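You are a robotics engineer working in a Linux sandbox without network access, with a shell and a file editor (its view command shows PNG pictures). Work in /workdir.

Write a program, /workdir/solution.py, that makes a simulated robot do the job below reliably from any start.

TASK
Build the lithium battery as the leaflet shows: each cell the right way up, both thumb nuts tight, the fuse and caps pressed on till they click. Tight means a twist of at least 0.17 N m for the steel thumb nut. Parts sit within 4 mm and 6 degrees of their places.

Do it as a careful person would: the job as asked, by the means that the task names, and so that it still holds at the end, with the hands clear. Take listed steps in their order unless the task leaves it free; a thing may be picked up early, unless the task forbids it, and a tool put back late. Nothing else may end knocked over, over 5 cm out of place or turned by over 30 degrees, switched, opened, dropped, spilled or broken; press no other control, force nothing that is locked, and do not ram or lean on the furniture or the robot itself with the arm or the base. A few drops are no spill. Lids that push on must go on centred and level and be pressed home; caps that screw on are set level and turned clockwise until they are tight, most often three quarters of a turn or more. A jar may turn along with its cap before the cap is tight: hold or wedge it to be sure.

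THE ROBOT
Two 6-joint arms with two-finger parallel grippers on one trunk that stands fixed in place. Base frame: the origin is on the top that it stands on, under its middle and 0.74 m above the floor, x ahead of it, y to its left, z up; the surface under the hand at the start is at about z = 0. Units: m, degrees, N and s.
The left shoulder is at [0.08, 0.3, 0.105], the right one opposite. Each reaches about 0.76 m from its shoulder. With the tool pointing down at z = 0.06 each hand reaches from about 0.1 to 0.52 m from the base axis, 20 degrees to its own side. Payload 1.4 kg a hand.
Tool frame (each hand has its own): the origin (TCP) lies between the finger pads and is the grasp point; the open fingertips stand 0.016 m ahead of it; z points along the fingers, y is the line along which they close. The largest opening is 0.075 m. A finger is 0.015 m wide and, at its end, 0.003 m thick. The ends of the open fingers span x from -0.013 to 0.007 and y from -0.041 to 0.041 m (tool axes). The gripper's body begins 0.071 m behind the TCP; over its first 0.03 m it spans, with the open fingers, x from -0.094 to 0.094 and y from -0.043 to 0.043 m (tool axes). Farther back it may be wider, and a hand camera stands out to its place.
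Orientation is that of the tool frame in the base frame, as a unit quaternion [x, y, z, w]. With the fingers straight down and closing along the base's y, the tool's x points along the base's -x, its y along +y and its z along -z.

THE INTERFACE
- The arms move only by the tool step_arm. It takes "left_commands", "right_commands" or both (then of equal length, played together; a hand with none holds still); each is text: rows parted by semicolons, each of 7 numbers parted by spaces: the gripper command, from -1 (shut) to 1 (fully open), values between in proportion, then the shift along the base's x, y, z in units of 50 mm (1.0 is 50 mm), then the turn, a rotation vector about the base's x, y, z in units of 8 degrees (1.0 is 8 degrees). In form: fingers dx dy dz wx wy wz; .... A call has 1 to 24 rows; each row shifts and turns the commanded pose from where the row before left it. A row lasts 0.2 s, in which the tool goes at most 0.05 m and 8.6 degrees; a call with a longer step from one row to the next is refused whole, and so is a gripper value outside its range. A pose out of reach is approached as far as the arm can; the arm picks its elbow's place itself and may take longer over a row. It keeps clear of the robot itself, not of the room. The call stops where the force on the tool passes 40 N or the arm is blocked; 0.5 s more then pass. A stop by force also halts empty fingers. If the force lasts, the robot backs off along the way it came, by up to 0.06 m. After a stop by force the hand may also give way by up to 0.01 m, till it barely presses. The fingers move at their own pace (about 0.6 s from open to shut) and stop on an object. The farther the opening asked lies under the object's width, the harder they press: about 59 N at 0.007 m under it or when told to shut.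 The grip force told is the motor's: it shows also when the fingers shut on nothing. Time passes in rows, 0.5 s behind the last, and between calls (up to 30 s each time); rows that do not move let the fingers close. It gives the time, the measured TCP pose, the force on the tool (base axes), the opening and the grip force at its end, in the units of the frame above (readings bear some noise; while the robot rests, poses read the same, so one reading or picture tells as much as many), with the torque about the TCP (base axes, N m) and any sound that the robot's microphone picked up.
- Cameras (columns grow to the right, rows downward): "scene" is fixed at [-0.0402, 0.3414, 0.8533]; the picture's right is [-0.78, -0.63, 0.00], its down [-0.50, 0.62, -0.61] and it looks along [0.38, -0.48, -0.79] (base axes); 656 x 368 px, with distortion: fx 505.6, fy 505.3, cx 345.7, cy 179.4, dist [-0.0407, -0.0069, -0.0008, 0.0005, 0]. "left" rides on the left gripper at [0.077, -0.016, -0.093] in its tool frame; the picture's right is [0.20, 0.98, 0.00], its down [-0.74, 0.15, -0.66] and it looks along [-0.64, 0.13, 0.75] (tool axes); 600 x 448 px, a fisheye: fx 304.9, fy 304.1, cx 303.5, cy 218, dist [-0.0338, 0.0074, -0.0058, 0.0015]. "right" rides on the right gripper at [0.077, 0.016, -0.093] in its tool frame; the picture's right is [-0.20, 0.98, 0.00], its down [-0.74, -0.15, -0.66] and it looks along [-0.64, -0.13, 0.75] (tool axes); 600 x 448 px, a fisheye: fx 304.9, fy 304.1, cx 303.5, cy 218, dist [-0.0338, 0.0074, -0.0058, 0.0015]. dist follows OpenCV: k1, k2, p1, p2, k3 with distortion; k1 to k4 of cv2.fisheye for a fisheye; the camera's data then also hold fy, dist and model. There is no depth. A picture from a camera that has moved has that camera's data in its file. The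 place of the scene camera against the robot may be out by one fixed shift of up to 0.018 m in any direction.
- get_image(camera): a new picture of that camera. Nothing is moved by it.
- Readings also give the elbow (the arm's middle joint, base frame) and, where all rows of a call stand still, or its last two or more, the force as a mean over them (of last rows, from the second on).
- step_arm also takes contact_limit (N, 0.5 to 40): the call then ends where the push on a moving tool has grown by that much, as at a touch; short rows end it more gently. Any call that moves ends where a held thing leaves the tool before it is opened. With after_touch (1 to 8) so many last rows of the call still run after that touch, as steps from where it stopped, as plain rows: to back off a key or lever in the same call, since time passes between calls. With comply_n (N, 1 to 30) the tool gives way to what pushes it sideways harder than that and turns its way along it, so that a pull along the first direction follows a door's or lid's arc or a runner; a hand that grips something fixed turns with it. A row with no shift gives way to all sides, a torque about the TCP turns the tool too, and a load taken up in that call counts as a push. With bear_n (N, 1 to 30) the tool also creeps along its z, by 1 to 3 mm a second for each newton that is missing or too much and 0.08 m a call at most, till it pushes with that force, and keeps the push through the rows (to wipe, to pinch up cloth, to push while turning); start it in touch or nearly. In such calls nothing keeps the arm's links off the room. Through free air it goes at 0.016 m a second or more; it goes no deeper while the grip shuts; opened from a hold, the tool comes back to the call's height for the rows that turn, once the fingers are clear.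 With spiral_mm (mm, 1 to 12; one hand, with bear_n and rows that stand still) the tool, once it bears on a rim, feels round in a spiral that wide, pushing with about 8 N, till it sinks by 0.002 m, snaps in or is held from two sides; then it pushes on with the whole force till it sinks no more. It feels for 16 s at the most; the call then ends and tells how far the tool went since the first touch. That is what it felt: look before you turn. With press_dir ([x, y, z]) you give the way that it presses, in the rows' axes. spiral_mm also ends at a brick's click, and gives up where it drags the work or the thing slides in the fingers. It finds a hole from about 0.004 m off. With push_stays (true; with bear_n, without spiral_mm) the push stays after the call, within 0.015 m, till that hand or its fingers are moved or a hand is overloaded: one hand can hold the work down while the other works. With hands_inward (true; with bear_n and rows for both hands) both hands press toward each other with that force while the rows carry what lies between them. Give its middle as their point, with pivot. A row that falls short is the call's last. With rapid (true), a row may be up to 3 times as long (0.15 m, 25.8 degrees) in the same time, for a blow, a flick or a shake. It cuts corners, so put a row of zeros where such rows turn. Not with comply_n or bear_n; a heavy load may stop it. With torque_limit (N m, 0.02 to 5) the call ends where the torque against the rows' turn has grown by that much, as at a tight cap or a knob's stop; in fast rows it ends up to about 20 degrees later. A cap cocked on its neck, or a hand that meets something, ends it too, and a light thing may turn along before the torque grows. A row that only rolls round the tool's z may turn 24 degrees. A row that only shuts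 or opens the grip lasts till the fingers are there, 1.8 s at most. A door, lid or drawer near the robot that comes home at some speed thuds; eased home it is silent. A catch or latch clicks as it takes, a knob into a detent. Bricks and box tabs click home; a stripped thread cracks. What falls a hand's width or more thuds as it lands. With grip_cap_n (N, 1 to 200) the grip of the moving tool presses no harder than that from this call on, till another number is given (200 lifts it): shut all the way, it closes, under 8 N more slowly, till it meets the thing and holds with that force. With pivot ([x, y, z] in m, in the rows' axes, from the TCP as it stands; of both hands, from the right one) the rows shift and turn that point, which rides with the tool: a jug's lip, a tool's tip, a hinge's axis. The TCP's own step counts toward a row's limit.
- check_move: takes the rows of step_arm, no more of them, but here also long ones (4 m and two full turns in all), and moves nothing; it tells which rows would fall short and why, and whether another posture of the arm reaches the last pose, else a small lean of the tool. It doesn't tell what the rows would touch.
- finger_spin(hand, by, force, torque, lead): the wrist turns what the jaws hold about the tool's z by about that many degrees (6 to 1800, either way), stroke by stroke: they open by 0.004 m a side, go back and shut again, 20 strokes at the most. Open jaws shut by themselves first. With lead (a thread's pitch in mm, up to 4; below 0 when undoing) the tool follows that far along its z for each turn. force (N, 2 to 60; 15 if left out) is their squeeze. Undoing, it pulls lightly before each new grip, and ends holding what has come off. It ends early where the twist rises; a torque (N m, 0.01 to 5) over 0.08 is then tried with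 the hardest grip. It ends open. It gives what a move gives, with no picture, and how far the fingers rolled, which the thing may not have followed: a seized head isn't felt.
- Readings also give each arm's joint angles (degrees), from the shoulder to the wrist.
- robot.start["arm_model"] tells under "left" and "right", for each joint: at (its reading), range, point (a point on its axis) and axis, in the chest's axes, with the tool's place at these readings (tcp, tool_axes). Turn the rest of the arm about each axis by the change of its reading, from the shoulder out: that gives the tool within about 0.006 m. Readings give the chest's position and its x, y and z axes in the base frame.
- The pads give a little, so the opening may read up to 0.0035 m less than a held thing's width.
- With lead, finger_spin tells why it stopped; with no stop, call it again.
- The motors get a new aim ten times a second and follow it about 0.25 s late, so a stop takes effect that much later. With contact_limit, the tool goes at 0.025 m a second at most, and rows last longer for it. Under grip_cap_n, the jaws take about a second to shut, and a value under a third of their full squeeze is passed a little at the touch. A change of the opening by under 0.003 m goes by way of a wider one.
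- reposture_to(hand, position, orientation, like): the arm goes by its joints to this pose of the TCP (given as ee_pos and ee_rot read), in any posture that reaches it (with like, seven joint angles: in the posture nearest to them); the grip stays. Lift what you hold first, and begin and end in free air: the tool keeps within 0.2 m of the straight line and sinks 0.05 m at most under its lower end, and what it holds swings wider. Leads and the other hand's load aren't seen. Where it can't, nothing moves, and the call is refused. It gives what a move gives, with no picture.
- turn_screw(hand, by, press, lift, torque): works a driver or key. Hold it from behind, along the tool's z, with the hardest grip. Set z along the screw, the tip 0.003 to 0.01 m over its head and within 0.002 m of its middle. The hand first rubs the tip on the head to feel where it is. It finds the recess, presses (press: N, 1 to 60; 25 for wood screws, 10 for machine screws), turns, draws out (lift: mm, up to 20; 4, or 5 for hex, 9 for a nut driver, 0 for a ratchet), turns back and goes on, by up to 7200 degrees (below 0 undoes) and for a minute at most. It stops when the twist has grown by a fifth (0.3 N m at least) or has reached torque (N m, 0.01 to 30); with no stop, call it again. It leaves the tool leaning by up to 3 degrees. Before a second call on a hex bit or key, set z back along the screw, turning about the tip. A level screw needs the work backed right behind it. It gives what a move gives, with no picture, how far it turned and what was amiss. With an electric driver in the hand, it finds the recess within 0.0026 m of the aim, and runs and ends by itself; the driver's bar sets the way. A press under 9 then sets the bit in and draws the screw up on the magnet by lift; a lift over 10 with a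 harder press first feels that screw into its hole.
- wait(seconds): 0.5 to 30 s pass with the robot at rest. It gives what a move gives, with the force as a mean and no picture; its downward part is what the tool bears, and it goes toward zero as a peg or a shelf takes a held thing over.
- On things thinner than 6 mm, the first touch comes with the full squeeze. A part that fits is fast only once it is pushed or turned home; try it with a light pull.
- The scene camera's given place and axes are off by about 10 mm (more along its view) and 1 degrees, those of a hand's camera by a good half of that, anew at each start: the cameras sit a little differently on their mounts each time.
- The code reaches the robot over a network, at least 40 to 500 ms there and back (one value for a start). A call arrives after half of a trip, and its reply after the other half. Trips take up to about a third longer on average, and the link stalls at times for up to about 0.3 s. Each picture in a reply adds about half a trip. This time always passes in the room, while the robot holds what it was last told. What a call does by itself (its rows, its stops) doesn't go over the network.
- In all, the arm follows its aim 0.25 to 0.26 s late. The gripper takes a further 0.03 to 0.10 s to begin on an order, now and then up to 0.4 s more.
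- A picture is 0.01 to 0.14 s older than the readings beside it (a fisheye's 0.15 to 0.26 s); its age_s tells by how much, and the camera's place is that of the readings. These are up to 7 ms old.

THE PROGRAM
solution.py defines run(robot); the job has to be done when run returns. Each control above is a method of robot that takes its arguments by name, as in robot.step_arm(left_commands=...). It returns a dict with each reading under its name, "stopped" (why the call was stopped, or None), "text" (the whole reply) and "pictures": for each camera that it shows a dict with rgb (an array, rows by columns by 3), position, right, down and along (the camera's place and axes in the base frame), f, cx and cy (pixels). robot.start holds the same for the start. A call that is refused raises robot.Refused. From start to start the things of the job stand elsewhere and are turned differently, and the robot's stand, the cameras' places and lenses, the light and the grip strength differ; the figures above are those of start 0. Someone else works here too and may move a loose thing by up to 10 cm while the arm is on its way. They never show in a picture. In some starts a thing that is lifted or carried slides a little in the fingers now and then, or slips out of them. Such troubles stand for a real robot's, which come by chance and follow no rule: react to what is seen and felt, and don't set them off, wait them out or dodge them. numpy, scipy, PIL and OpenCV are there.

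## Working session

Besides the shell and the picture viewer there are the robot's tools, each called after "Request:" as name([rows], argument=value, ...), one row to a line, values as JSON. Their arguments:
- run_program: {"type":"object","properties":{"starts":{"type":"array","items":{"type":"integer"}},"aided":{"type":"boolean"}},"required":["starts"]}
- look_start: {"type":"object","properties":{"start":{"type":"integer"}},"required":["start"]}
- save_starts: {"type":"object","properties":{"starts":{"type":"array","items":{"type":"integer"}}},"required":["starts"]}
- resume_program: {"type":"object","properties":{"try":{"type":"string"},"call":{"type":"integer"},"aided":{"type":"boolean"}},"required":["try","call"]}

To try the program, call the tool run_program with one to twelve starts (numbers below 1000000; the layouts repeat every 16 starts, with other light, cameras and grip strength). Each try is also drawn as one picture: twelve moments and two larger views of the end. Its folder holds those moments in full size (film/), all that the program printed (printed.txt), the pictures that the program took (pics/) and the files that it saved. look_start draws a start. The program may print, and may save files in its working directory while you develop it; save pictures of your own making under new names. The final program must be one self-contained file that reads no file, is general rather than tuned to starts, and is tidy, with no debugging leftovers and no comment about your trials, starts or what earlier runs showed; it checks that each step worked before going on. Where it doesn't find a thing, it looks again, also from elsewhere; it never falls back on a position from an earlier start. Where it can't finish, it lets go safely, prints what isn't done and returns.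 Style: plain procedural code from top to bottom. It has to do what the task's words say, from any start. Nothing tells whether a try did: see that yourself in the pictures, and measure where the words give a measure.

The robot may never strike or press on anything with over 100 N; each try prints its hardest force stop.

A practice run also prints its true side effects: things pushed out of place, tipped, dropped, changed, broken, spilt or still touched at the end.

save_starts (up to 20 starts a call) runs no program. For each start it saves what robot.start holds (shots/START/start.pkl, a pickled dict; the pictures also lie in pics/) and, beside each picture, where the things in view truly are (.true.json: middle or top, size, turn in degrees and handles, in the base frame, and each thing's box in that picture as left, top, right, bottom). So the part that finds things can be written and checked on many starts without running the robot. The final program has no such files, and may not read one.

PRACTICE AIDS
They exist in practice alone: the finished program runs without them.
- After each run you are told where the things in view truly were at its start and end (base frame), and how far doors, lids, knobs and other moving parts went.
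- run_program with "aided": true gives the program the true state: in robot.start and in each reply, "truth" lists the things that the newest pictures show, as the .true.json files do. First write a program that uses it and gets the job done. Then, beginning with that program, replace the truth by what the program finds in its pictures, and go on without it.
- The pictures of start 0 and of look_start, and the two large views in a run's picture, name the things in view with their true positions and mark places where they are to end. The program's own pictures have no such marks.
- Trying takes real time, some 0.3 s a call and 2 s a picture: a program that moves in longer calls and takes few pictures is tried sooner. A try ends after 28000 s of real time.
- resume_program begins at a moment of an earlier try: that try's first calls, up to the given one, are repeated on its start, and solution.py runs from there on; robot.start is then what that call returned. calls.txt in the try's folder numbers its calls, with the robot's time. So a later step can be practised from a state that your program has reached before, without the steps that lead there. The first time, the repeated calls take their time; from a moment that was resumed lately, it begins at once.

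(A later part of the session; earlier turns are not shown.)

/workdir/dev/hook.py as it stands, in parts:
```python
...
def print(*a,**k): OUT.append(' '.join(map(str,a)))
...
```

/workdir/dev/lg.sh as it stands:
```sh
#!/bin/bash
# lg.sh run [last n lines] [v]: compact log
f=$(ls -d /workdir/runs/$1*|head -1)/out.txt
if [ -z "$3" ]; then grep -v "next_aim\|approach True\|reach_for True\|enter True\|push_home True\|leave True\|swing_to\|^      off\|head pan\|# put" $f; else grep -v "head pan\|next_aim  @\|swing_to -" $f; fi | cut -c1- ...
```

Request:
run_program(starts=[78,79,80,81,82,83,84,85,86,87,88,89])

```text
start 78: the program ran to its end; ended at 1718 s after 839 calls; force stops 0; side effects: bat cover is still touched; picture: runs/041_start78/film.png
truly, at the start (base frame, m): 
truly, at the end (base frame, m): black cell holder middle [0.357, -0.122, 0.057], turned -81.0 degrees; lithium cell middle [0.327, -0.071, 0.041], turned -94.0 degrees; lithium cell middle [0.332, -0.107, 0.041], turned -23.0 degrees; lithium cell middle [0.338, -0.142, 0.041], turned 113.0 degrees; lithium cell middle [0.343, -0.178, 0.041], turned 8.0 degrees; orange cell frame middle [0.358, -0.123, 0.081], turned 99.0 degrees; red terminal link middle [0.367, -0.177, 0.095], turned 99.0 degrees; black terminal link middle [0.35, -0.069, 0.095], turned 98.0 degrees; grey battery cover middle [0.358, -0.125, 0.117], turned -81.0 degrees; steel thumb nut middle [0.233, 0.014, 0.009], turned -121.0 degrees; steel thumb nut middle [0.245, -0.041, 0.009], turned -78.0 degrees; yellow block fuse middle [0.227, -0.129, 0.013], turned -108.0 degrees; red terminal cap middle [0.253, -0.171, 0.009], turned -92.0 degrees; black terminal cap middle [0.252, -0.232,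 0.009], turned -47.0 degrees; orange lead middle [0.331, 0.404, 0.012]; black lead middle [0.403, 0.403, 0.011]
      off [ 2.3  1.9 14.8 -0.  -0.2  0.2] F [-0.8  0.1  1.7] @839
    height_over 15.1 [ 2.3  1.9 14.8 -0.  -0.2  0.2] @839
    next_aim [-3.5  0.5] @839
03, in move
    if put_in(robot, arm, way['seat']) if 'seat' in way else set_down(robot, arm, way['end']):
       ~~~~~~^^^^^^^^^^^^^^^^^^^^^^^^^
  File "solution.py", line 2072, in put_in
    SEAT[:]

start 79: the program ran to its end; ended at 1417 s after 660 calls; force stops 0; side effects: none; picture: runs/041_start79/film.png
truly, at the start (base frame, m): 
truly, at the end (base frame, m): black cell holder middle [0.366, -0.346, 0.057], turned -90.0 degrees; lithium cell middle [0.345, -0.293, 0.041], turned 171.0 degrees; lithium cell middle [0.344, -0.364, 0.041], turned -13.0 degrees; lithium cell middle [0.344, -0.329, 0.041], turned 176.0 degrees; lithium cell middle [0.388, -0.401, 0.041], turned -32.0 degrees; lithium cell middle [0.387, -0.292, 0.041], turned -100.0 degrees; lithium cell middle [0.388, -0.328, 0.041], turned 0.0 degrees; lithium cell middle [0.344, -0.401, 0.041], turned -139.0 degrees; orange cell frame middle [0.368, -0.348, 0.081], turned -90.0 degrees; wide copper link middle [0.368, -0.347, 0.085], turned 90.0 degrees; red terminal link middle [0.211, -0.114, 0.008], turned -80.0 degrees; black terminal link middle [0.257, -0.021, 0.019], turned -117.0 degrees; grey battery cover middle [0.447, -0.56, 0.016], turned -91.0 degrees; steel thumb nut middle [0.423, -0.044, 0.011], turned 41.0 degrees; steel thumb nut middle [0.241, -0.245, 0.009], turned -92.0 degrees; yellow block fuse middle [0.176, -0.081, 0.013], turned 40.0 degrees
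  free_hand None @657
  free_hand None @658
Not done: links, cover, nuts, fuse, caps
# end call 660 pic 234 t 1549 cpu 208

start 80: the program ran to its end; ended at 2358 s after 1159 calls; force stops 0; side effects: none; picture: runs/041_start80/film.png
truly, at the start (base frame, m): 
truly, at the end (base frame, m): black cell holder middle [0.357, -0.093, 0.057], turned -89.0 degrees; lithium cell middle [0.336, -0.111, 0.041], turned 30.0 degrees; lithium cell middle [0.334, -0.039, 0.041], turned -116.0 degrees; lithium cell middle [0.336, -0.146, 0.041], turned -167.0 degrees; lithium cell middle [0.335, -0.074, 0.041], turned -147.0 degrees; orange cell frame middle [0.358, -0.092, 0.08], turned -90.0 degrees; red terminal link middle [0.357, -0.039, 0.095], turned -90.0 degrees; black terminal link middle [0.357, -0.147, 0.095], turned -90.0 degrees; grey battery cover middle [0.357, -0.093, 0.1], turned -90.0 degrees; steel thumb nut middle [0.357, -0.007, 0.108], turned -177.0 degrees; steel thumb nut middle [0.358, -0.179, 0.108], turned -36.0 degrees; yellow block fuse middle [0.337, -0.093, 0.113], turned -90.0 degrees; red terminal cap middle [0.345, -0.039, 0.111], turned 102.0 degrees; black terminal cap middle [0.345, -0.147, 0.111], turned -101.0 degrees; battery leaflet middle [0.635, -0.15, 0.133], turned -92.0 degrees
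  free_hand None @1156
  free_hand None @1157
The battery is built.
# end call 1159 pic 407 t 3441 cpu 279

start 81: the program ran to its end; ended at 2207 s after 1061 calls; force stops 0; side effects: none; picture: runs/041_start81/film.png
truly, at the start (base frame, m): 
truly, at the end (base frame, m): black cell holder middle [0.413, -0.251, 0.057], turned -26.0 degrees; lithium cell middle [0.375, -0.207, 0.041], turned -107.0 degrees; lithium cell middle [0.439, -0.239, 0.041], turned -108.0 degrees; lithium cell middle [0.406, -0.223, 0.041], turned 37.0 degrees; lithium cell middle [0.471, -0.255, 0.041], turned -173.0 degrees; lithium cell middle [0.355, -0.248, 0.041], turned 44.0 degrees; lithium cell middle [0.419, -0.279, 0.041], turned -95.0 degrees; lithium cell middle [0.387, -0.263, 0.041], turned -143.0 degrees; lithium cell middle [0.452, -0.295, 0.041], turned 2.0 degrees; orange cell frame middle [0.413, -0.251, 0.08], turned -26.0 degrees; wide copper link middle [0.413, -0.252, 0.084], turned -26.0 degrees; red terminal link middle [0.365, -0.227, 0.095], turned -26.0 degrees; grey battery cover middle [0.413, -0.251, 0.1], turned -27.0 degrees; steel thumb nut middle [0.491, -0.289, 0.108], turned -162.0 degrees; steel thumb nut middle [0.336, -0.213, 0.108], turned 70.0 degrees; yellow block fuse middle [0.405, -0.269, 0.113], turned -27.0 degrees
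  free_hand None @1058
  free_hand None @1059
The battery is built.
# end call 1061 pic 356 t 3058 cpu 276

start 82: the program ran to its end; ended at 1984 s after 793 calls; force stops 0; side effects: none; picture: runs/041_start82/film.png
truly, at the start (base frame, m): 
truly, at the end (base frame, m): black cell holder middle [0.349, -0.316, 0.057], turned -88.0 degrees; lithium cell middle [0.324, -0.262, 0.041], turned 58.0 degrees; lithium cell middle [0.327, -0.335, 0.041], turned -160.0 degrees; lithium cell middle [0.328, -0.37, 0.041], turned -94.0 degrees; lithium cell middle [0.373, -0.37, 0.041], turned 13.0 degrees; lithium cell middle [0.369, -0.262, 0.041], turned -10.0 degrees; lithium cell middle [0.371, -0.334, 0.041], turned -17.0 degrees; lithium cell middle [0.37, -0.298, 0.041], turned 78.0 degrees; lithium cell middle [0.326, -0.3, 0.041], turned -166.0 degrees; orange cell frame middle [0.348, -0.317, 0.08], turned -88.0 degrees; wide copper link middle [0.348, -0.317, 0.084], turned -87.0 degrees; red terminal link middle [0.347, -0.264, 0.095], turned -89.0 degrees; black terminal link middle [0.348, -0.371, 0.095], turned -88.0 degrees; grey battery cover middle [0.349, -0.317, 0.1], turned -88.0 degrees; steel thumb nut middle [0.351, -0.402, 0.108], turned 29.0 degrees; steel thumb nut middle [0.346, -0.23, 0.108], turned -34.0 degrees
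  free_hand None @791
  free_hand None @792
The battery is built.
# end call 793 pic 236 t 2406 cpu 161

start 83: the program ran to its end; ended at 1066 s after 496 calls; force stops 0; side effects: none; picture: runs/041_start83/film.png
truly, at the start (base frame, m): 
truly, at the end (base frame, m): black cell holder middle [0.375, -0.117, 0.057], turned 86.0 degrees; lithium cell middle [0.394, -0.173, 0.041], turned -95.0 degrees; lithium cell middle [0.355, -0.097, 0.041], turned -1.0 degrees; lithium cell middle [0.356, -0.062, 0.041], turned -116.0 degrees; lithium cell middle [0.522, 0.081, 0.016], turned -130.0 degrees; lithium cell middle [0.267, 0.029, 0.035], turned -95.0 degrees; lithium cell middle [0.399, -0.101, 0.041], turned 14.0 degrees; lithium cell middle [0.396, -0.137, 0.041], turned -145.0 degrees; lithium cell middle [0.4, -0.064, 0.041], turned -108.0 degrees; orange cell frame middle [0.195, -0.366, 0.005], turned -108.0 degrees; wide copper link middle [0.418, -0.302, 0.009], turned 94.0 degrees; red terminal link middle [0.19, 0.067, 0.019], turned 135.0 degrees; black terminal link middle [0.186, 0.182, 0.019], turned 102.0 degrees; grey battery cover middle [0.429, -0.427, 0.016], turned 168.0 degrees; steel thumb nut middle [0.249, -0.193, 0.009], turned 51.0 degrees; steel thumb nut middle [0.209, 0.006, 0.009], turned -66.0 degrees
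  free_hand None @494
  free_hand None @495
Not done: cells, frame, links, cover, nuts, fuse, caps
# end call 496 pic 168 t 1307 cpu 193

start 84: the program ran to its end; ended at 2986 s after 1264 calls; force stops 0; side effects: none; picture: runs/041_start84/film.png
truly, at the start (base frame, m): black cell holder middle [0.36, -0.051, 0.057], turned -103.0 degrees; lithium cell middle [0.244, 0.105, 0.035], turned -90.0 degrees; lithium cell middle [0.341, 0.147, 0.035], turned -92.0 degrees; lithium cell middle [0.224, 0.175, 0.035], turned -92.0 degrees; lithium cell middle [0.396, 0.167, 0.035], turned -106.0 degrees; lithium cell middle [0.344, 0.237, 0.035], turned -69.0 degrees; lithium cell middle [0.408, 0.11, 0.035], turned -93.0 degrees; lithium cell middle [0.287, 0.211, 0.035], turned -73.0 degrees; lithium cell middle [0.312, 0.094, 0.035], turned -86.0 degrees; orange cell frame middle [0.234, -0.278, 0.005], turned 23.0 degrees; wide copper link middle [0.482, 0.141, 0.009], turned -2.0 degrees; red terminal link middle [0.521, 0.219, 0.019], turned -121.0 degrees; black terminal link middle [0.489, -0.166, 0.019], turned 91.0 degrees; grey battery cover middle [0.462, -0.307, 0.016], turned -102.0 degrees; steel thumb nut middle [0.19, -0.048, 0.009], turned -63.0 degrees; steel thumb nut middle [0.256, 0.045, 0.009], turned -75.0 degrees
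truly, at the end (base frame, m): black cell holder middle [0.359, -0.051, 0.057], turned -105.0 degrees; lithium cell middle [0.333, -0.063, 0.041], turned 158.0 degrees; lithium cell middle [0.352, 0.007, 0.041], turned 73.0 degrees; lithium cell middle [0.324, -0.097, 0.041], turned 179.0 degrees; lithium cell middle [0.367, -0.109, 0.041], turned -177.0 degrees; lithium cell middle [0.342, -0.028, 0.041], turned 169.0 degrees; orange cell frame middle [0.359, -0.052, 0.08], turned 75.0 degrees; black terminal link middle [0.345, -0.105, 0.095], turned -105.0 degrees; grey battery cover middle [0.358, -0.052, 0.1], turned -104.0 degrees; steel thumb nut middle [0.337, -0.134, 0.108], turned 126.0 degrees; steel thumb nut middle [0.381, 0.032, 0.108], turned -70.0 degrees; yellow block fuse middle [0.339, -0.047, 0.113], turned -105.0 degrees; red terminal cap middle [0.36, 0.003, 0.111], turned -88.0 degrees; black terminal cap middle [0.334, -0.102, 0.11], turned -110.0 degrees; orange lead middle [0.331, 0.454, 0.012]; blue lead middle [0.294, 0.475, 0.007]
  free_hand None @1261
  free_hand None @1262
The battery is built.
# end call 1264 pic 445 t 4443 cpu 355

start 85: the program ran to its end; ended at 2036 s after 1195 calls; force stops 0; side effects: bat nut1 is still touched; picture: runs/041_start85/film.png
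truly, at the start (base frame, m): black cell holder middle [0.343, -0.243, 0.057], turned 92.0 degrees; lithium cell middle [0.225, -0.058, 0.035], turned -112.0 degrees; lithium cell middle [0.327, -0.106, 0.035], turned -76.0 degrees; lithium cell middle [0.186, 0.003, 0.035], turned -74.0 degrees; lithium cell middle [0.368, 0.029, 0.035], turned -50.0 degrees; lithium cell middle [0.421, 0.091, 0.035], turned 91.0 degrees; lithium cell middle [0.413, -0.038, 0.035], turned -86.0 degrees; lithium cell middle [0.199, 0.085, 0.035], turned -71.0 degrees; lithium cell middle [0.288, -0.026, 0.035], turned -80.0 degrees; orange cell frame middle [0.195, -0.482, 0.005], turned -13.0 degrees; wide copper link middle [0.487, -0.001, 0.009], turned -147.0 degrees; red terminal link middle [0.46, -0.163, 0.019], turned -129.0 degrees; black terminal link middle [0.491, -0.306, 0.019], turned 138.0 degrees; grey battery cover middle [0.444, -0.472, 0.016], turned -101.0 degrees; steel thumb nut middle [0.186, -0.135, 0.009], turned -102.0 degrees; steel thumb nut middle [0.23, -0.169, 0.009], turned -81.0 degrees
truly, at the end (base frame, m): black cell holder middle [0.343, -0.243, 0.057], turned 92.0 degrees; lithium cell middle [0.32, -0.225, 0.041], turned -21.0 degrees; lithium cell middle [0.367, -0.296, 0.041], turned 134.0 degrees; lithium cell middle [0.364, -0.189, 0.041], turned -79.0 degrees; lithium cell middle [0.323, -0.297, 0.041], turned 4.0 degrees; lithium cell middle [0.365, -0.224, 0.041], turned 95.0 degrees; lithium cell middle [0.366, -0.26, 0.041], turned 177.0 degrees; orange cell frame middle [0.344, -0.242, 0.081], turned -89.0 degrees; wide copper link middle [0.344, -0.242, 0.085], turned 91.0 degrees; red terminal link middle [0.344, -0.296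, 0.095], turned 91.0 degrees; black terminal link middle [0.342, -0.188, 0.095], turned 91.0 degrees; grey battery cover middle [0.343, -0.242, 0.101], turned 91.0 degrees; steel thumb nut middle [0.346, -0.329, 0.114], turned 174.0 degrees; steel thumb nut middle [0.341, -0.149, 0.121], turned 38.0 degrees; yellow block fuse middle [0.213, -0.254, 0.013], turned -88.0 degrees; red terminal cap middle [0.312, -0.374, 0.009], turned -101.0 degrees
    height_over 7.1 [-2.4 -0.3  6.9 -0.7 -0.1 -0.1] @1192
    next_aim [ 1.5 -1. ] @1192
      off [ 1.4 -1.3  7.2 -0.2 -0.1  0.1] F [1.7 0.4 0.1] @1194
 else set_down(robot, arm, way['end']):
       ~~~~~~^^^^^^^^^^^^^^^^^^^^^^^^^
  File "solution.py", line 2072, in put_in
    SEAT[:]=[seat];mark('put '+ARMS[arm]['held']['kind']);return _pi(robot,arm

start 86: the program ran to its end; ended at 2249 s after 973 calls; force stops 0; side effects: none; picture: runs/041_start86/film.png
truly, at the start (base frame, m): 
truly, at the end (base frame, m): black cell holder middle [0.392, -0.134, 0.057], turned -84.0 degrees; lithium cell middle [0.365, -0.082, 0.041], turned 77.0 degrees; lithium cell middle [0.375, -0.189, 0.041], turned -115.0 degrees; lithium cell middle [0.371, -0.153, 0.041], turned -143.0 degrees; lithium cell middle [0.408, -0.078, 0.041], turned -112.0 degrees; lithium cell middle [0.368, -0.118, 0.041], turned -141.0 degrees; lithium cell middle [0.412, -0.114, 0.041], turned 55.0 degrees; orange cell frame middle [0.392, -0.133, 0.08], turned -85.0 degrees; wide copper link middle [0.393, -0.133, 0.085], turned -85.0 degrees; red terminal link middle [0.387, -0.08, 0.095], turned -85.0 degrees; grey battery cover middle [0.392, -0.133, 0.1], turned -85.0 degrees; steel thumb nut middle [0.384,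 -0.048, 0.108], turned -113.0 degrees; steel thumb nut middle [0.4, -0.219, 0.108], turned 115.0 degrees; yellow block fuse middle [0.372, -0.135, 0.113], turned -85.0 degrees; red terminal cap middle [0.375, -0.08, 0.111], turned -69.0 degrees; black terminal cap middle [0.385, -0.188, 0.111], turned -101.0 degrees
  free_hand None @971
  free_hand None @972
The battery is built.
# end call 973 pic 304 t 3031 cpu 281

start 87: the program ran to its end; ended at 2365 s after 1049 calls; force stops 0; side effects: none; picture: runs/041_start87/film.png
truly, at the start (base frame, m): 
truly, at the end (base frame, m): black cell holder middle [0.355, -0.239, 0.057], turned -78.0 degrees; lithium cell middle [0.337, -0.262, 0.041], turned -179.0 degrees; lithium cell middle [0.322, -0.19, 0.041], turned -35.0 degrees; lithium cell middle [0.33, -0.225, 0.041], turned 29.0 degrees; lithium cell middle [0.365, -0.182, 0.041], turned 161.0 degrees; lithium cell middle [0.344, -0.296, 0.041], turned -120.0 degrees; orange cell frame middle [0.355, -0.238, 0.08], turned -78.0 degrees; red terminal link middle [0.343, -0.185, 0.095], turned -78.0 degrees; grey battery cover middle [0.356, -0.238, 0.1], turned -78.0 degrees; steel thumb nut middle [0.373, -0.323, 0.108], turned 112.0 degrees; steel thumb nut middle [0.337, -0.155, 0.108], turned 76.0 degrees; yellow block fuse middle [0.336, -0.242, 0.113], turned -78.0 degrees; red terminal cap middle [0.331, -0.187, 0.111], turned 40.0 degrees; black terminal cap middle [0.356, -0.293, 0.11], turned -2.0 degrees; blue lead middle [0.294, 0.325, 0.007]; orange lead middle [0.331, 0.304, 0.012]
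  free_hand None @1047
  free_hand None @1048
The battery is built.
# end call 1049 pic 351 t 3385 cpu 258

start 88: the program ran to its end; ended at 2123 s after 988 calls; force stops 1, the hardest at 40 N; side effects: none; picture: runs/041_start88/film.png
truly, at the start (base frame, m): 
truly, at the end (base frame, m): black cell holder middle [0.343, -0.23, 0.057], turned -94.0 degrees; lithium cell middle [0.32, -0.247, 0.041], turned -20.0 degrees; lithium cell middle [0.364, -0.249, 0.041], turned 54.0 degrees; lithium cell middle [0.318, -0.282, 0.041], turned -57.0 degrees; lithium cell middle [0.366, -0.213, 0.041], turned -80.0 degrees; lithium cell middle [0.324, -0.174, 0.041], turned 16.0 degrees; lithium cell middle [0.368, -0.177, 0.041], turned 68.0 degrees; lithium cell middle [0.322, -0.211, 0.041], turned -7.0 degrees; lithium cell middle [0.361, -0.285, 0.041], turned -90.0 degrees; orange cell frame middle [0.342, -0.229, 0.08], turned -94.0 degrees; wide copper link middle [0.341, -0.228, 0.084], turned -94.0 degrees; red terminal link middle [0.345, -0.174, 0.095], turned -94.0 degrees; black terminal link middle [0.338, -0.283, 0.095], turned -93.0 degrees; grey battery cover middle [0.343, -0.23, 0.1], turned -94.0 degrees; steel thumb nut middle [0.348, -0.144, 0.108], turned 78.0 degrees; steel thumb nut middle [0.337, -0.316, 0.108], turned 137.0 degrees
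  TEXT@987 hardest press of base, trunk or arm so far: 42 N
  TEXT@988 hardest press of base, trunk or arm so far: 42 N
The battery is built.
# end call 988 pic 290 t 3185 cpu 327

start 89: the program ran to its end; ended at 1113 s after 533 calls; force stops 0; side effects: none; picture: runs/041_start89/film.png
truly, at the start (base frame, m): 
truly, at the end (base frame, m): black cell holder middle [0.368, -0.333, 0.057], turned -97.0 degrees; lithium cell middle [0.343, -0.349, 0.041], turned 144.0 degrees; lithium cell middle [0.352, -0.277, 0.041], turned 179.0 degrees; lithium cell middle [0.339, -0.384, 0.041], turned -111.0 degrees; lithium cell middle [0.383, -0.389, 0.041], turned -118.0 degrees; lithium cell middle [0.396, -0.283, 0.041], turned 172.0 degrees; lithium cell middle [0.388, -0.353, 0.041], turned -14.0 degrees; lithium cell middle [0.349, -0.313, 0.041], turned 144.0 degrees; lithium cell middle [0.391, -0.318, 0.041], turned 151.0 degrees; orange cell frame middle [0.096, -0.501, 0.005], turned -116.0 degrees; wide copper link middle [0.494, -0.264, 0.009], turned 6.0 degrees; red terminal link middle [0.187, -0.165, 0.019], turned 131.0 degrees; black terminal link middle [0.375, -0.498, 0.019], turned -15.0 degrees; grey battery cover middle [0.471, -0.554, 0.016], turned -84.0 degrees; steel thumb nut middle [0.28, -0.206, 0.009], turned -97.0 degrees; steel thumb nut middle [0.266, -0.264, 0.009], turned -93.0 degrees
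  STOP@527 stopped in row 4 (right hand): the held thing left the tool; the commanded pose is now the measured one
  set_down False @527
  free_hand None @531
Traceback (most recent call last):
  File "solution.py", line 2023, in run
    dev(w)
    ~~~^^^
  File "solution.py", line 2079, in dev
    VERB[0]=2;main(robot);mark('end')
              ~~~~^^^^^^^
```

```bash
cd /workdir; cp -r src dev/src_041; for s in 78; do echo == $s; dev/lg.sh 041_start$s 1000 | grep -n "begin cover" ; dev/lg.sh 041_start$s 1000 v | sed -n '/begin cover/,$p' | head -70; done
```

```text
== 78
55:# begin cover call 419 pic 154 t 1220 cpu 169
# begin cover call 419 pic 154 t 1220 cpu 169
  reach_for True @426
  pick True cover right c1.43 tilt-8 w27.1 [ 0.2 -0.1  0.4  0.2  0.3 -0.4] @429
# put cover call 429 pic 158 t 1235 cpu 170
      off [ 2.   1.1 62.5  2.1  1.1 -0.2] F [1.5 0.7 0. ] @431
      off [ 2.9 -0.5 40.3  0.2 -0.  -0.1] F [ 1.2 -0.5  0. ] @433
  approach True @433
      off [-1.6  0.5 17.9  0.1  0.2  0.1] F [ 0.1 -0.3 -1.3] @436
      off [-0.6 -0.2 17.7 -0.   0.1 -0.1] F [ 2.   0.9 -0.3] @438
      off [ 0.1  0.1 16.3  0.5  0.   0. ] F [-1.4  0.1  2.8] @440
    height_over 16.7 [ 0.1  0.1 16.3  0.5  0.   0. ] @440
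    next_aim [-1.  1.] @440
      off [ 0.3 -0.5 17.5 -0.  -0.1  0. ] F [-0.2  0.2 -1. ] @442
      off [-1.   0.2 18.  -0.1  0.1 -0.2] F [-0.6 -0.9 -0.8] @444
      off [-1.5  2.7 16.3  0.6  0.1  0. ] F [-1.  -0.5  2.8] @446
    height_over 16.8 [-1.5  2.7 16.3  0.6  0.1  0. ] @446
    next_aim [ 2.  -1.5] @446
      off [ 0.2  0.  16.9  0.2  0.1 -0. ] F [-0.3 -0.5 -1.3] @448
      off [ 1.5 -0.9 17.2 -0.1 -0.   0. ] F [-0.7  0.  -1. ] @450
      off [ 3.  -2.8 16.6  0.2  0.1 -0.1] F [-0.2 -0.3  2.8] @452
    height_over 16.9 [ 3.  -2.8 16.6  0.2  0.1 -0.1] @452
    next_aim [-1.5 -2.5] @453
      off [ 1.1 -3.7 20.9  0.3  0.  -0.2] F [-1.3 -1.5 -1. ] @455
      off [-2.3 -3.1 17.9 -0.1  0.  -0.1] F [-0.7 -0.9 -1.9] @457
      off [-1.9 -0.7 16.3  0.5  0.2  0.1] F [0.6 0.6 4.5] @459
    height_over 16.9 [-1.9 -0.7 16.3  0.5  0.2  0.1] @459
    next_aim [2.  2.5] @459
      off [ 1.2  1.3 17.1 -0.2  0.   0.2] F [ 0.1 -0.3 -0.5] @461
      off [ 1.7  4.4 16.2  0.6  0.2 -0.1] F [1.7 2.  4. ] @463
    height_over 16.9 [ 1.7  4.4 16.2  0.6  0.2 -0.1] @463
    next_aim [-3.5  0.5] @464
      off [-2.4  2.3 19.3  0.5  0.3 -0.3] F [-0.5 -0.8 -1.5] @466
      off [-3.   2.  18.9  0.5  0.1 -0.1] F [-0.3 -0.5 -1.3] @468
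      off [-3.7  1.  17.6  0.1  0.1  0.1] F [-0.4 -0.8 -0.2] @470
      off [-4.   0.1 16.4  0.2  0.1 -0.1] F [-0.7 -0.6  5. ] @472
    height_over 16.8 [-4.   0.1 16.4  0.2  0.1 -0.1] @472
    next_aim [-1.  4.] @472
      off [-2.7  1.4 17.1 -0.2  0.2  0.1] F [-1.3 -0.4 -1.3] @474
      off [-1.3  2.4 17.4 -0.6 -0.1  0.3] F [ 0.   1.1 -0.4] @476
      off [-0.6  5.1 17.3  0.1  0.  -0.2] F [ 0.1  0.5 -0.5] @478
      off [-0.2  5.  16.5  0.8  0.2 -0. ] F [0.2 1.  4.1] @480
    height_over 17.5 [-0.2  5.  16.5  0.8  0.2 -0. ] @480
    next_aim [4.5 0. ] @481
      off [ 2.7  2.3 17.   0.4  0.2 -0. ] F [-1.  -0.5 -1.7] @483
      off [ 6.5 -1.7 17.9 -0.4 -0.1 -0.1] F [ 0.2  0.7 -0.8] @485
      off [ 5.6 -2.  17.9 -0.3 -0.1 -0.2] F [ 0.   0.4 -0.9] @487
      off [ 4.8 -1.4 18.  -0.1  0.1  0.1] F [ 1.2  0.3 -0.8] @489
      off [ 4.4  0.7 16.6  0.5  0.2  0.1] F [ 0.6 -0.1  3.1] @491
    height_over 17.2 [ 4.4  0.7 16.6  0.5  0.2  0.1] @491
    next_aim [ 1.  -4.5] @492
      off [ 2.7 -3.8 17.3 -0.1  0.  -0.3] F [ 0.6  0.4 -1.5] @494
      off [ 1.1 -5.2 17.8 -0.  -0.2 -0. ] F [-0.6 -1.  -0.9] @496
      off [ 0.7 -4.  16.5  0.9  0.3  0.1] F [0.2 0.9 2.8] @498
    height_over 17.6 [ 0.7 -4.  16.5  0.9  0.3  0.1] @498
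    next_aim [-4.5 -2.5] @499
      off [-3.4 -3.  21.4  0.6  0.3  0. ] F [-1.3 -1.4 -1.8] @501
      off [-5.3 -2.8 17.4 -0.1 -0.  -0.2] F [-0.8  0.2 -1.9] @503
      off [-5.2 -0.9 16.5  0.6  0.1  0.1] F [-0.5 -1.2  3.1] @505
    height_over 17.1 [-5.2 -0.9 16.5  0.6  0.1  0.1] @505
  enter False @506
      off [-3.9  0.5 60.5 -0.2  0.1  0.5] F [-0.4  0.7  0.5] @511
      off [ 0.5 -1.  34.9 -0.7 -0.   0. ] F [1.5 1.6 1.2] @513
  approach True @513
      off [ 0.2  0.  19.   0.4  0.1 -0.3] F [-1.3  0.1 -1.1] @516
      off [-0.1  0.5 15.6  0.3  0.1  0. ] F [0.5 1.1 5. ] @518
    height_over 15.9 [-0.1  0.5 15.6  0.3  0.1  0. ] @518
    next_aim [-1.  1.] @518
      off [-0.2 -0.7 16.9 -0.4  0.1  0.1] F [-0.2  0.6 -0.2] @520
      off [-0.3  0.5 17.3 -0.1 -0.  -0.2] F [-0.3 -0.2 -0.8] @522
      off [-1.3  2.2 15.6  0.5  0.1  0. ] F [0.3 0.4 2.4] @524
```

```bash
cd /workdir; for s in 79; do echo == $s; dev/lg.sh 041_start$s 1000 | sed -n '/begin wide/,$p' | head -70; done; echo == 89; dev/lg.sh 041_start89 1000 | sed -n '/begin frame/,$p' | head -70
```

```text
== 79
# begin wide link call 349 pic 126 t 850 cpu 100
  pick True wide link right c1.09 tilt-8 w15.0 [ 0.3 -0.1 -1.6  0.  -0.  -0.1] @364
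  gauge True [ 2.5  0.  21.2] @371
    height_over 2.0 [-1.8 -0.8  1.4 -0.9  0.4  0.3] @380
    height_over 0.1 [-0.1  0.7 -0.  -0.  -0.2  0.2] @382
# begin red link call 386 pic 138 t 936 cpu 108
  TEXT@397 heard: thud
  pick False red link right c1.08 tilt20 w0.0  @397
  STOP@398 stopped in row 1 (right hand): the held thing left the tool; the commanded pose is now the measured one
  free_hand None @398
  search False @432
  pick True red cap right c0.99 tilt-16 w19.8 [ 1.7  0.1  0.4 -0.   0.3  0. ] @449
  set_down True @458
  reach_for False @462
  pick False black link right c0.83 tilt-0 w26.4  @462
  free_hand None @463
  search False @494
  pick True black link right c1.25 tilt-8 w12.5 [ 0.3 -0.2  0.1  0.  -0.1  0.1] @508
  set_down True @518
  pick True black cap right c0.99 tilt-16 w19.8 [ 0.4  0.1  1.  -0.   0.1 -0. ] @533
  set_down True @542
  pick True fuse right c0.83 tilt-0 w16.2 [-0.1  0.5 -1.  -0.   0.   0.2] @554
  set_down True @564
  pick True nut right c0.83 tilt-0 w22.1 [-0.4  0.  -2.  -0.  -0.   0. ] @577
  STOP@578 stopped in row 22 (right hand): the held thing left the tool; the commanded pose is now the measured one
  TEXT@578 heard: thud
  set_down False @578
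  free_hand None @582
  search False @623
  search False @656
A red link could not be put in.
  free_hand None @657
  free_hand None @658
Not done: links, cover, nuts, fuse, caps
# end call 660 pic 234 t 1549 cpu 208
== 89
# begin frame call 309 pic 116 t 943 cpu 136
  pick True frame right c1.60 tilt-8 w11.7 [  6.3   0.6   4.4   2.1 -33.6   0.4] @320
  approach False @324
  approach False @331
  approach False @338
    SLID [-0.6 -0.9 -2.2 -4.2  4.  -0.4] z31 @345
  set_down True @352
  free_hand None @353
  search True @355
  pick True frame right c1.35 tilt-16 w11.3 [  7.3   0.6   4.    2.  -38.3   0.2] @366
  approach False @370
  approach False @377
  approach False @384
    SLID [-1.  -2.7 -6.  -4.2  5.8 -0.6] z27 @391
  set_down True @398
  free_hand None @399
  search True @401
  pick True frame right c1.31 tilt-16 w11.2 [  7.3   1.1   6.5   4.7 -35.1  -0.1] @413
  approach False @417
  approach False @424
  approach False @431
    SLID [ 0.8  1.  -2.8  4.5 -4.8 -0.3] z32 @438
  set_down True @445
  free_hand None @446
  search True @448
  pick True frame right c1.35 tilt-8 w11.6 [  6.6   0.6   4.4   2.3 -33.3   0.4] @458
    SLID [ 0.4  1.6 -3.   0.  -1.8 -0.1] z174 @460
  approach False @462
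  approach False @469
  approach False @476
    SLID [ 0.6  0.8 -2.5  4.1 -4.1 -0.2] z30 @483
  set_down True @490
  free_hand None @491
  search True @493
  pick True frame right c1.37 tilt-0 w11.7 [  4.5   0.6   4.1   2.2 -27.2   0.6] @503
  approach False @507
  approach False @514
  approach False @521
  STOP@527 stopped in row 4 (right hand): the held thing left the tool; the commanded pose is now the measured one
  set_down False @527
  free_hand None @531
Traceback (most recent call last):
  File "solution.py", line 2023, in run
    dev(w)
    ~~~^^^
  File "solution.py", line 2079, in dev
    VERB[0]=2;main(robot);mark('end')
              ~~~~^^^^^^^
  File "solution.py", line 1982, in main
    build(robot, undone)
    ~~~~~^^^^^^^^^^^^^^^
  File "solution.py", line 1959, in build
    if any(map(holds, SIDE)) or not build_in(robot, kind, seat):
                                    ~~~~~~~~^^^^^^^^^^^^^^^^^^^
  File "solution.py", line 2059, in build_in
    mark('begin '+kind);LIMIT[0]=CALLS[0]+420;return _bi(robot,kind,seat)
                                                     ~~~^^^^^^^^^^^^^^^^^
  File "solution.py", line 1921, in build_in
    if way is not None and move(robot, part, way) and 'seat' in way:
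                           ~~~~^^^^^^^^^^^^^^^^^^
  File "solution.py", line 1910, in move
    search(robot, arm, place)
    ~~~~~~^^^^^^^^^^^^^^^^^^^
  File "solution.py", line 2032, in g
    r=f(*a,**k)
  File "solution.py", line 1806, in search
    for part in review(views[-1], place) if len(views) == 1 else []:
                ~~~~~~^^^^^^^^^^^^^^^^^^
  File "solution.py", line 1404, in review
    if apart(top_of_stack()['pose'], place) < 220 and stack_in_sight(view, view['tool']) > 2 * IN_SIGHT:
```

```bash
cd /workdir; export OMP_NUM_THREADS=1; tail -22 runs/041_start89/out.txt | cut -c1-150; grep -n "^# \|thud\|pick\|SLID\|False" runs/041_start78/out.txt | sed -n '1,80p' | cut -c1-120 | tail -42; cat dev/multi.py
```

```text
                                    ~~~~~~~~^^^^^^^^^^^^^^^^^^^
  File "solution.py", line 2059, in build_in
    mark('begin '+kind);LIMIT[0]=CALLS[0]+420;return _bi(robot,kind,seat)
                                                     ~~~^^^^^^^^^^^^^^^^^
  File "solution.py", line 1921, in build_in
    if way is not None and move(robot, part, way) and 'seat' in way:
                           ~~~~^^^^^^^^^^^^^^^^^^
  File "solution.py", line 1910, in move
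    search(robot, arm, place)
    ~~~~~~^^^^^^^^^^^^^^^^^^^
  File "solution.py", line 2032, in g
    r=f(*a,**k)
  File "solution.py", line 1806, in search
    for part in review(views[-1], place) if len(views) == 1 else []:
                ~~~~~~^^^^^^^^^^^^^^^^^^
  File "solution.py", line 1404, in review
    if apart(top_of_stack()['pose'], place) < 220 and stack_in_sight(view, view['tool']) > 2 * IN_SIGHT:
             ~~~~~~~~~~~~^^
  File "solution.py", line 1263, in top_of_stack
    return next(part for part in map(part_of, LANDMARKS[::-1]) if part['seat'] is not None)
StopIteration

23:# put minus cell call 68 pic 29 t 255 cpu 38
37:# begin plus cell call 86 pic 36 t 292 cpu 40
39:  pick True plus cell right c1.10 tilt-0 w31.1 [-0.9  0.1 -0.5 -0.1  0.1  0. ] @99
40:# put plus cell call 99 pic 40 t 320 cpu 47
53:# begin minus cell call 114 pic 46 t 351 cpu 49
55:  pick True minus cell right c1.26 tilt-16 w31.2 [ 0.4  0.2  0.5 -0.1 -0.2  0.5] @127
56:# put minus cell call 127 pic 50 t 376 cpu 54
69:# begin plus cell call 142 pic 56 t 405 cpu 56
71:  pick True plus cell left c0.96 tilt10 w31.2 [-0.7  0.1 -2.1 -0.  -0.3 -0.1] @156
72:# put plus cell call 156 pic 60 t 425 cpu 58
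85:# begin minus cell call 171 pic 66 t 462 cpu 61
87:  pick True minus cell right c1.35 tilt-8 w30.7 [-0.7  0.3 -1.1 -0.1 -0.3  0.2] @182
88:# put minus cell call 182 pic 70 t 495 cpu 70
101:# begin plus cell call 198 pic 76 t 542 cpu 75
103:  pick True plus cell left c1.45 tilt-24 w30.9 [ 0.1  0.  -0.8  0.1  0.2 -0.6] @210
104:# put plus cell call 210 pic 80 t 571 cpu 80
120:# begin minus cell call 231 pic 89 t 681 cpu 106
122:  pick True minus cell right c1.09 tilt-0 w31.1 [ 0.1  0.2 -0.7 -0.1 -0.1  0. ] @244
123:# put minus cell call 244 pic 93 t 708 cpu 110
136:# begin frame call 260 pic 99 t 806 cpu 124
138:  pick True frame right c1.87 tilt-8 w11.5 [ 0.3  0.1 -0.7 -0.1  0.4  0.2] @272
139:# put frame call 272 pic 103 t 915 cpu 148
152:# begin wide link call 287 pic 109 t 951 cpu 150
154:  pick True wide link right c0.93 tilt-0 w15.2 [ 0.5  0.1 -1.3 -0.  -0.4 -0.1] @302
155:# put wide link call 302 pic 113 t 972 cpu 152
171:# begin red link call 325 pic 122 t 1021 cpu 154
173:  pick True red link left c0.94 tilt-0 w12.4 [-0.6  0.2 -0.6 -0.   0.   0.1] @338
176:  pick True red link right c0.94 tilt-8 w12.6 [-0.5 -0.1  0.1 -0.  -0.5  0.4] @361
177:# put red link call 361 pic 133 t 1095 cpu 161
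192:# begin black link call 382 pic 141 t 1139 cpu 163
194:  pick True black link right c0.96 tilt-8 w12.6 [ 0.   0.1 -1.1 -0.   0.7 -0.2] @395
195:# put black link call 395 pic 145 t 1161 cpu 164
211:# begin cover call 419 pic 154 t 1220 cpu 169
213:  pick True cover right c1.43 tilt-8 w27.1 [ 0.2 -0.1  0.4  0.2  0.3 -0.4] @429
214:# put cover call 429 pic 158 t 1235 cpu 170
271:  enter False @506
322:  enter False @572
374:  enter False @641
379:  pick True cover right c1.49 tilt-16 w26.9 [-0.4 -0.2 -0.5  0.2 -0.2 -0.4] @668
380:# put cover call 668 pic 263 t 1849 cpu 193
433:  enter False @736
485:  enter False @806
# multi.py cols scale run:calls ... : like vw.py for several runs, by call number
import sys,subprocess,cv2,numpy as np,pickle,glob,os
exec(open('/workdir/dev/lib.py').read())
ims=[];lab=[]
for a in sys.argv[3:]:
  run,cs=a.split(':');L=load(run if '_' in run else os.environ['R']+'_start'+run);I=[i for i,e in enumerate(L) if 'pic' in e]
  for c in cs.split(','):
    k=min(range(len(I)),key=lambda k:abs(L[I[k]]['state']['calls']-int(c)))
    e=L[I[k]];v=restore(e);ns=L[min(I[k]+1,len(L)-1)]['state'];nx=ns['PARTS']
    if len(nx)==len(PARTS): 
        for p,q in zip(PARTS,nx):
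            if p is not ARMS[e['arm']]['held']: p['pose']=q['pose'] if apart(p['pose'],q['pose'])<15 else p['pose']
            elif 'in hand' in q: p['pose']=v['tool']@q['in hand']
    s=3;im=cv2.resize(rgb(v),None,fx=s,fy=s,interpolation=cv2.INTER_CUBIC)
    if not os.environ.get('RAW'):
      for p in PARTS:
        if apart(p['pose'],v['tool'])<150 and (p['seat'] is None or 'cell' not in p['kind'] or part_of('frame')['seat'] is None):
            E=visible_edges(v,p['kind'],p['pose'],solids_but(p))
            for u in (project(v,carry(p['pose'],E[:,:3]))+0.5)*s-0.5: cv2.circle(im,tuple((u*16).round().astype(int)),20,(0,255,0) if p is not ARMS[e['arm']]['held'] else (255,0,255),-1,cv2.LINE_AA,4)
    x0,x1,y0,y1=eval(os.environ.get('CROP','130,470,20,330'))
    ims.append(im[y0*s:y1*s,x0*s:x1*s][::-1,::-1]);lab.append('%s %s c%d'%(run[-3:],e['tag'],e['state']['calls']))
sheet(ims,int(sys.argv[1]),'/workdir/v/a.png',float(sys.argv[2]),lab)
```

View /workdir/runs/041_start78/film.png

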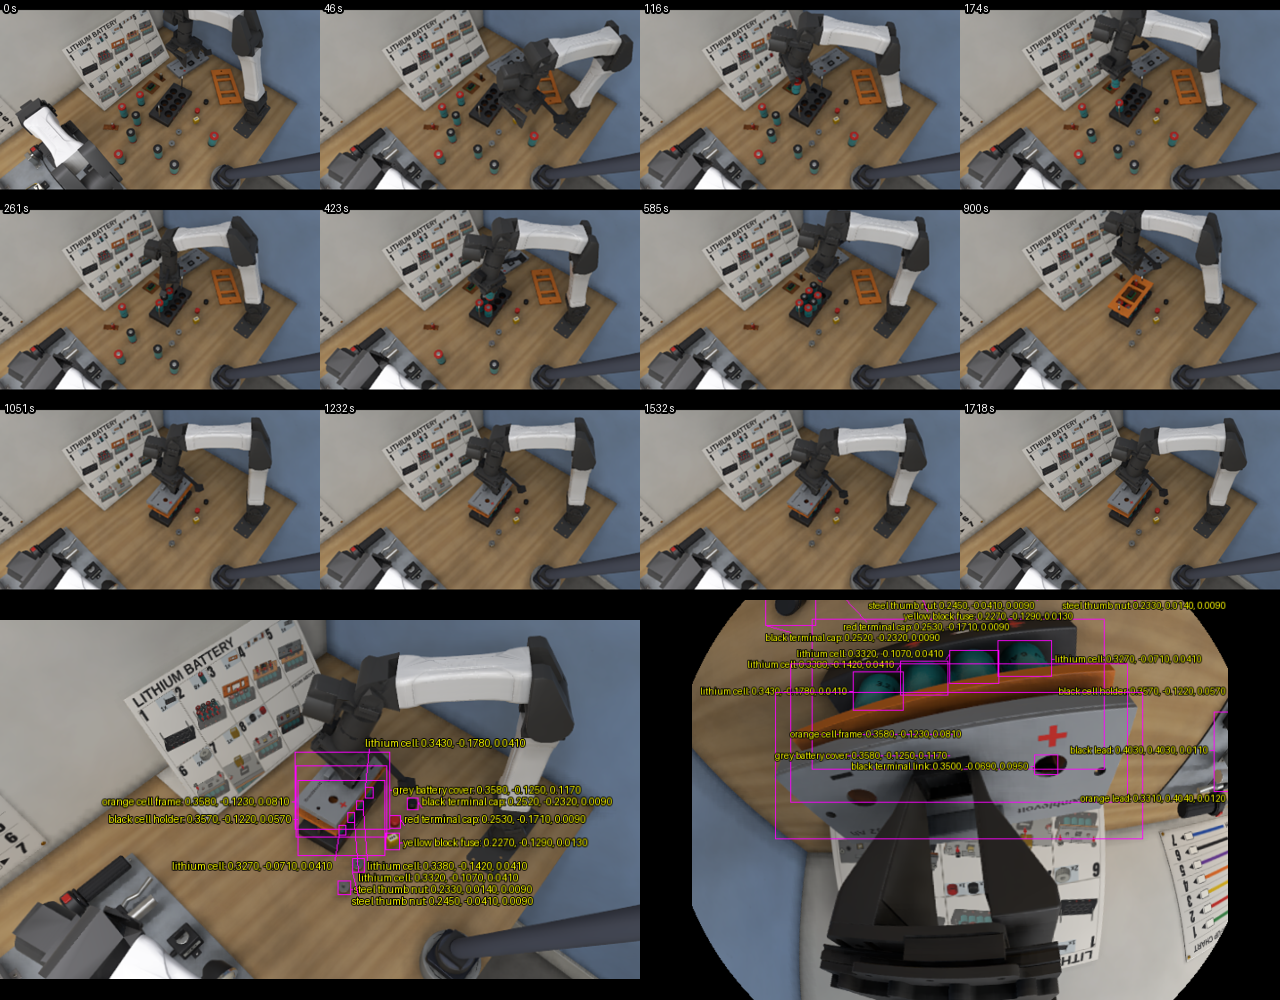

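```bash
cd /workdir; export OMP_NUM_THREADS=1; CROP=0,600,0,448 R=041 python3 dev/multi.py 3 0.27 89:315,317,320,324,345,352,363,366,503
```

```text
(no output)
```

View /workdir/v/a.png

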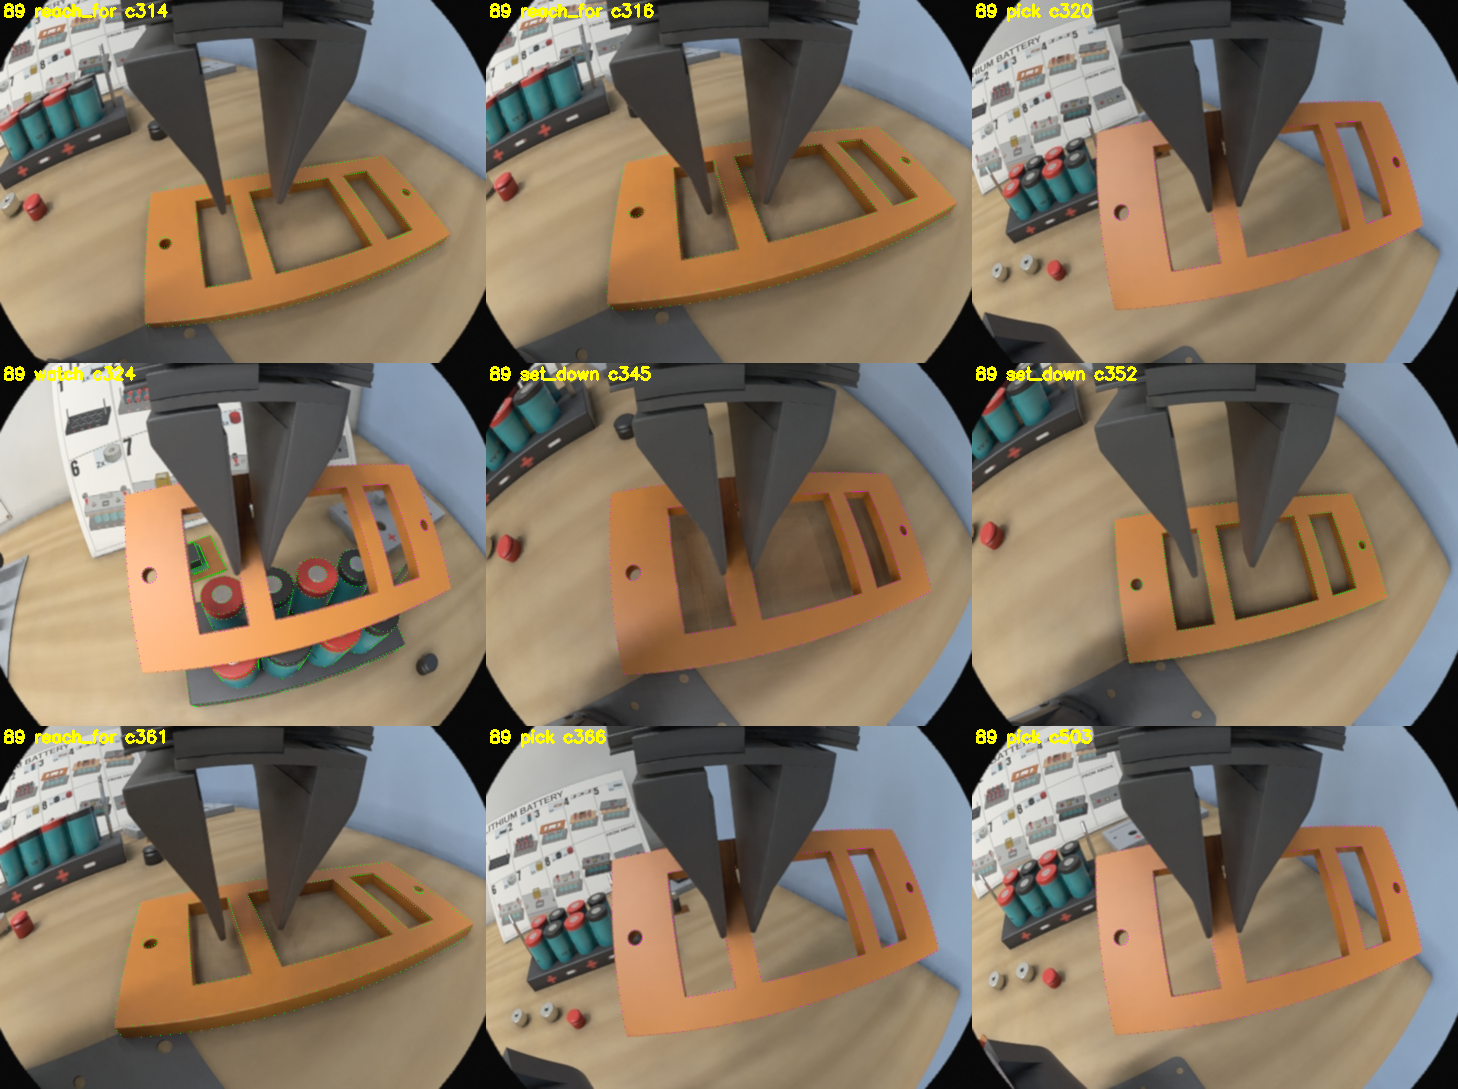

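```bash
cd /workdir; ls runs/041_start89/film; python3 - <<'EOF'
import cv2,glob,numpy as np
F=sorted(glob.glob('/workdir/runs/041_start89/film/*'))
ims=[cv2.imread(f) for f in F]
print([i.shape for i in ims][:3])
sel=[ims[i] for i in (0,7,8,9,10,11)]
h,w=sel[0].shape[:2]
sel=[cv2.resize(i[0:int(h*.7),int(w*.55):],None,fx=700/(w*.45)*0.7,fy=700/(w*.45)*0.7,interpolation=cv2.INTER_CUBIC) for i in sel]
cv2.imwrite('/workdir/v/a.png',np.vstack([np.hstack(sel[:3]),np.hstack(sel[3:])]))
EOF
```

```text
00_0s.png
01_41s.png
02_98s.png
03_124s.png
04_180s.png
05_257s.png
06_368s.png
07_509s.png
08_705s.png
09_831s.png
10_980s.png
11_1113s.png
[(400, 640, 3), (400, 640, 3), (400, 640, 3)]
```

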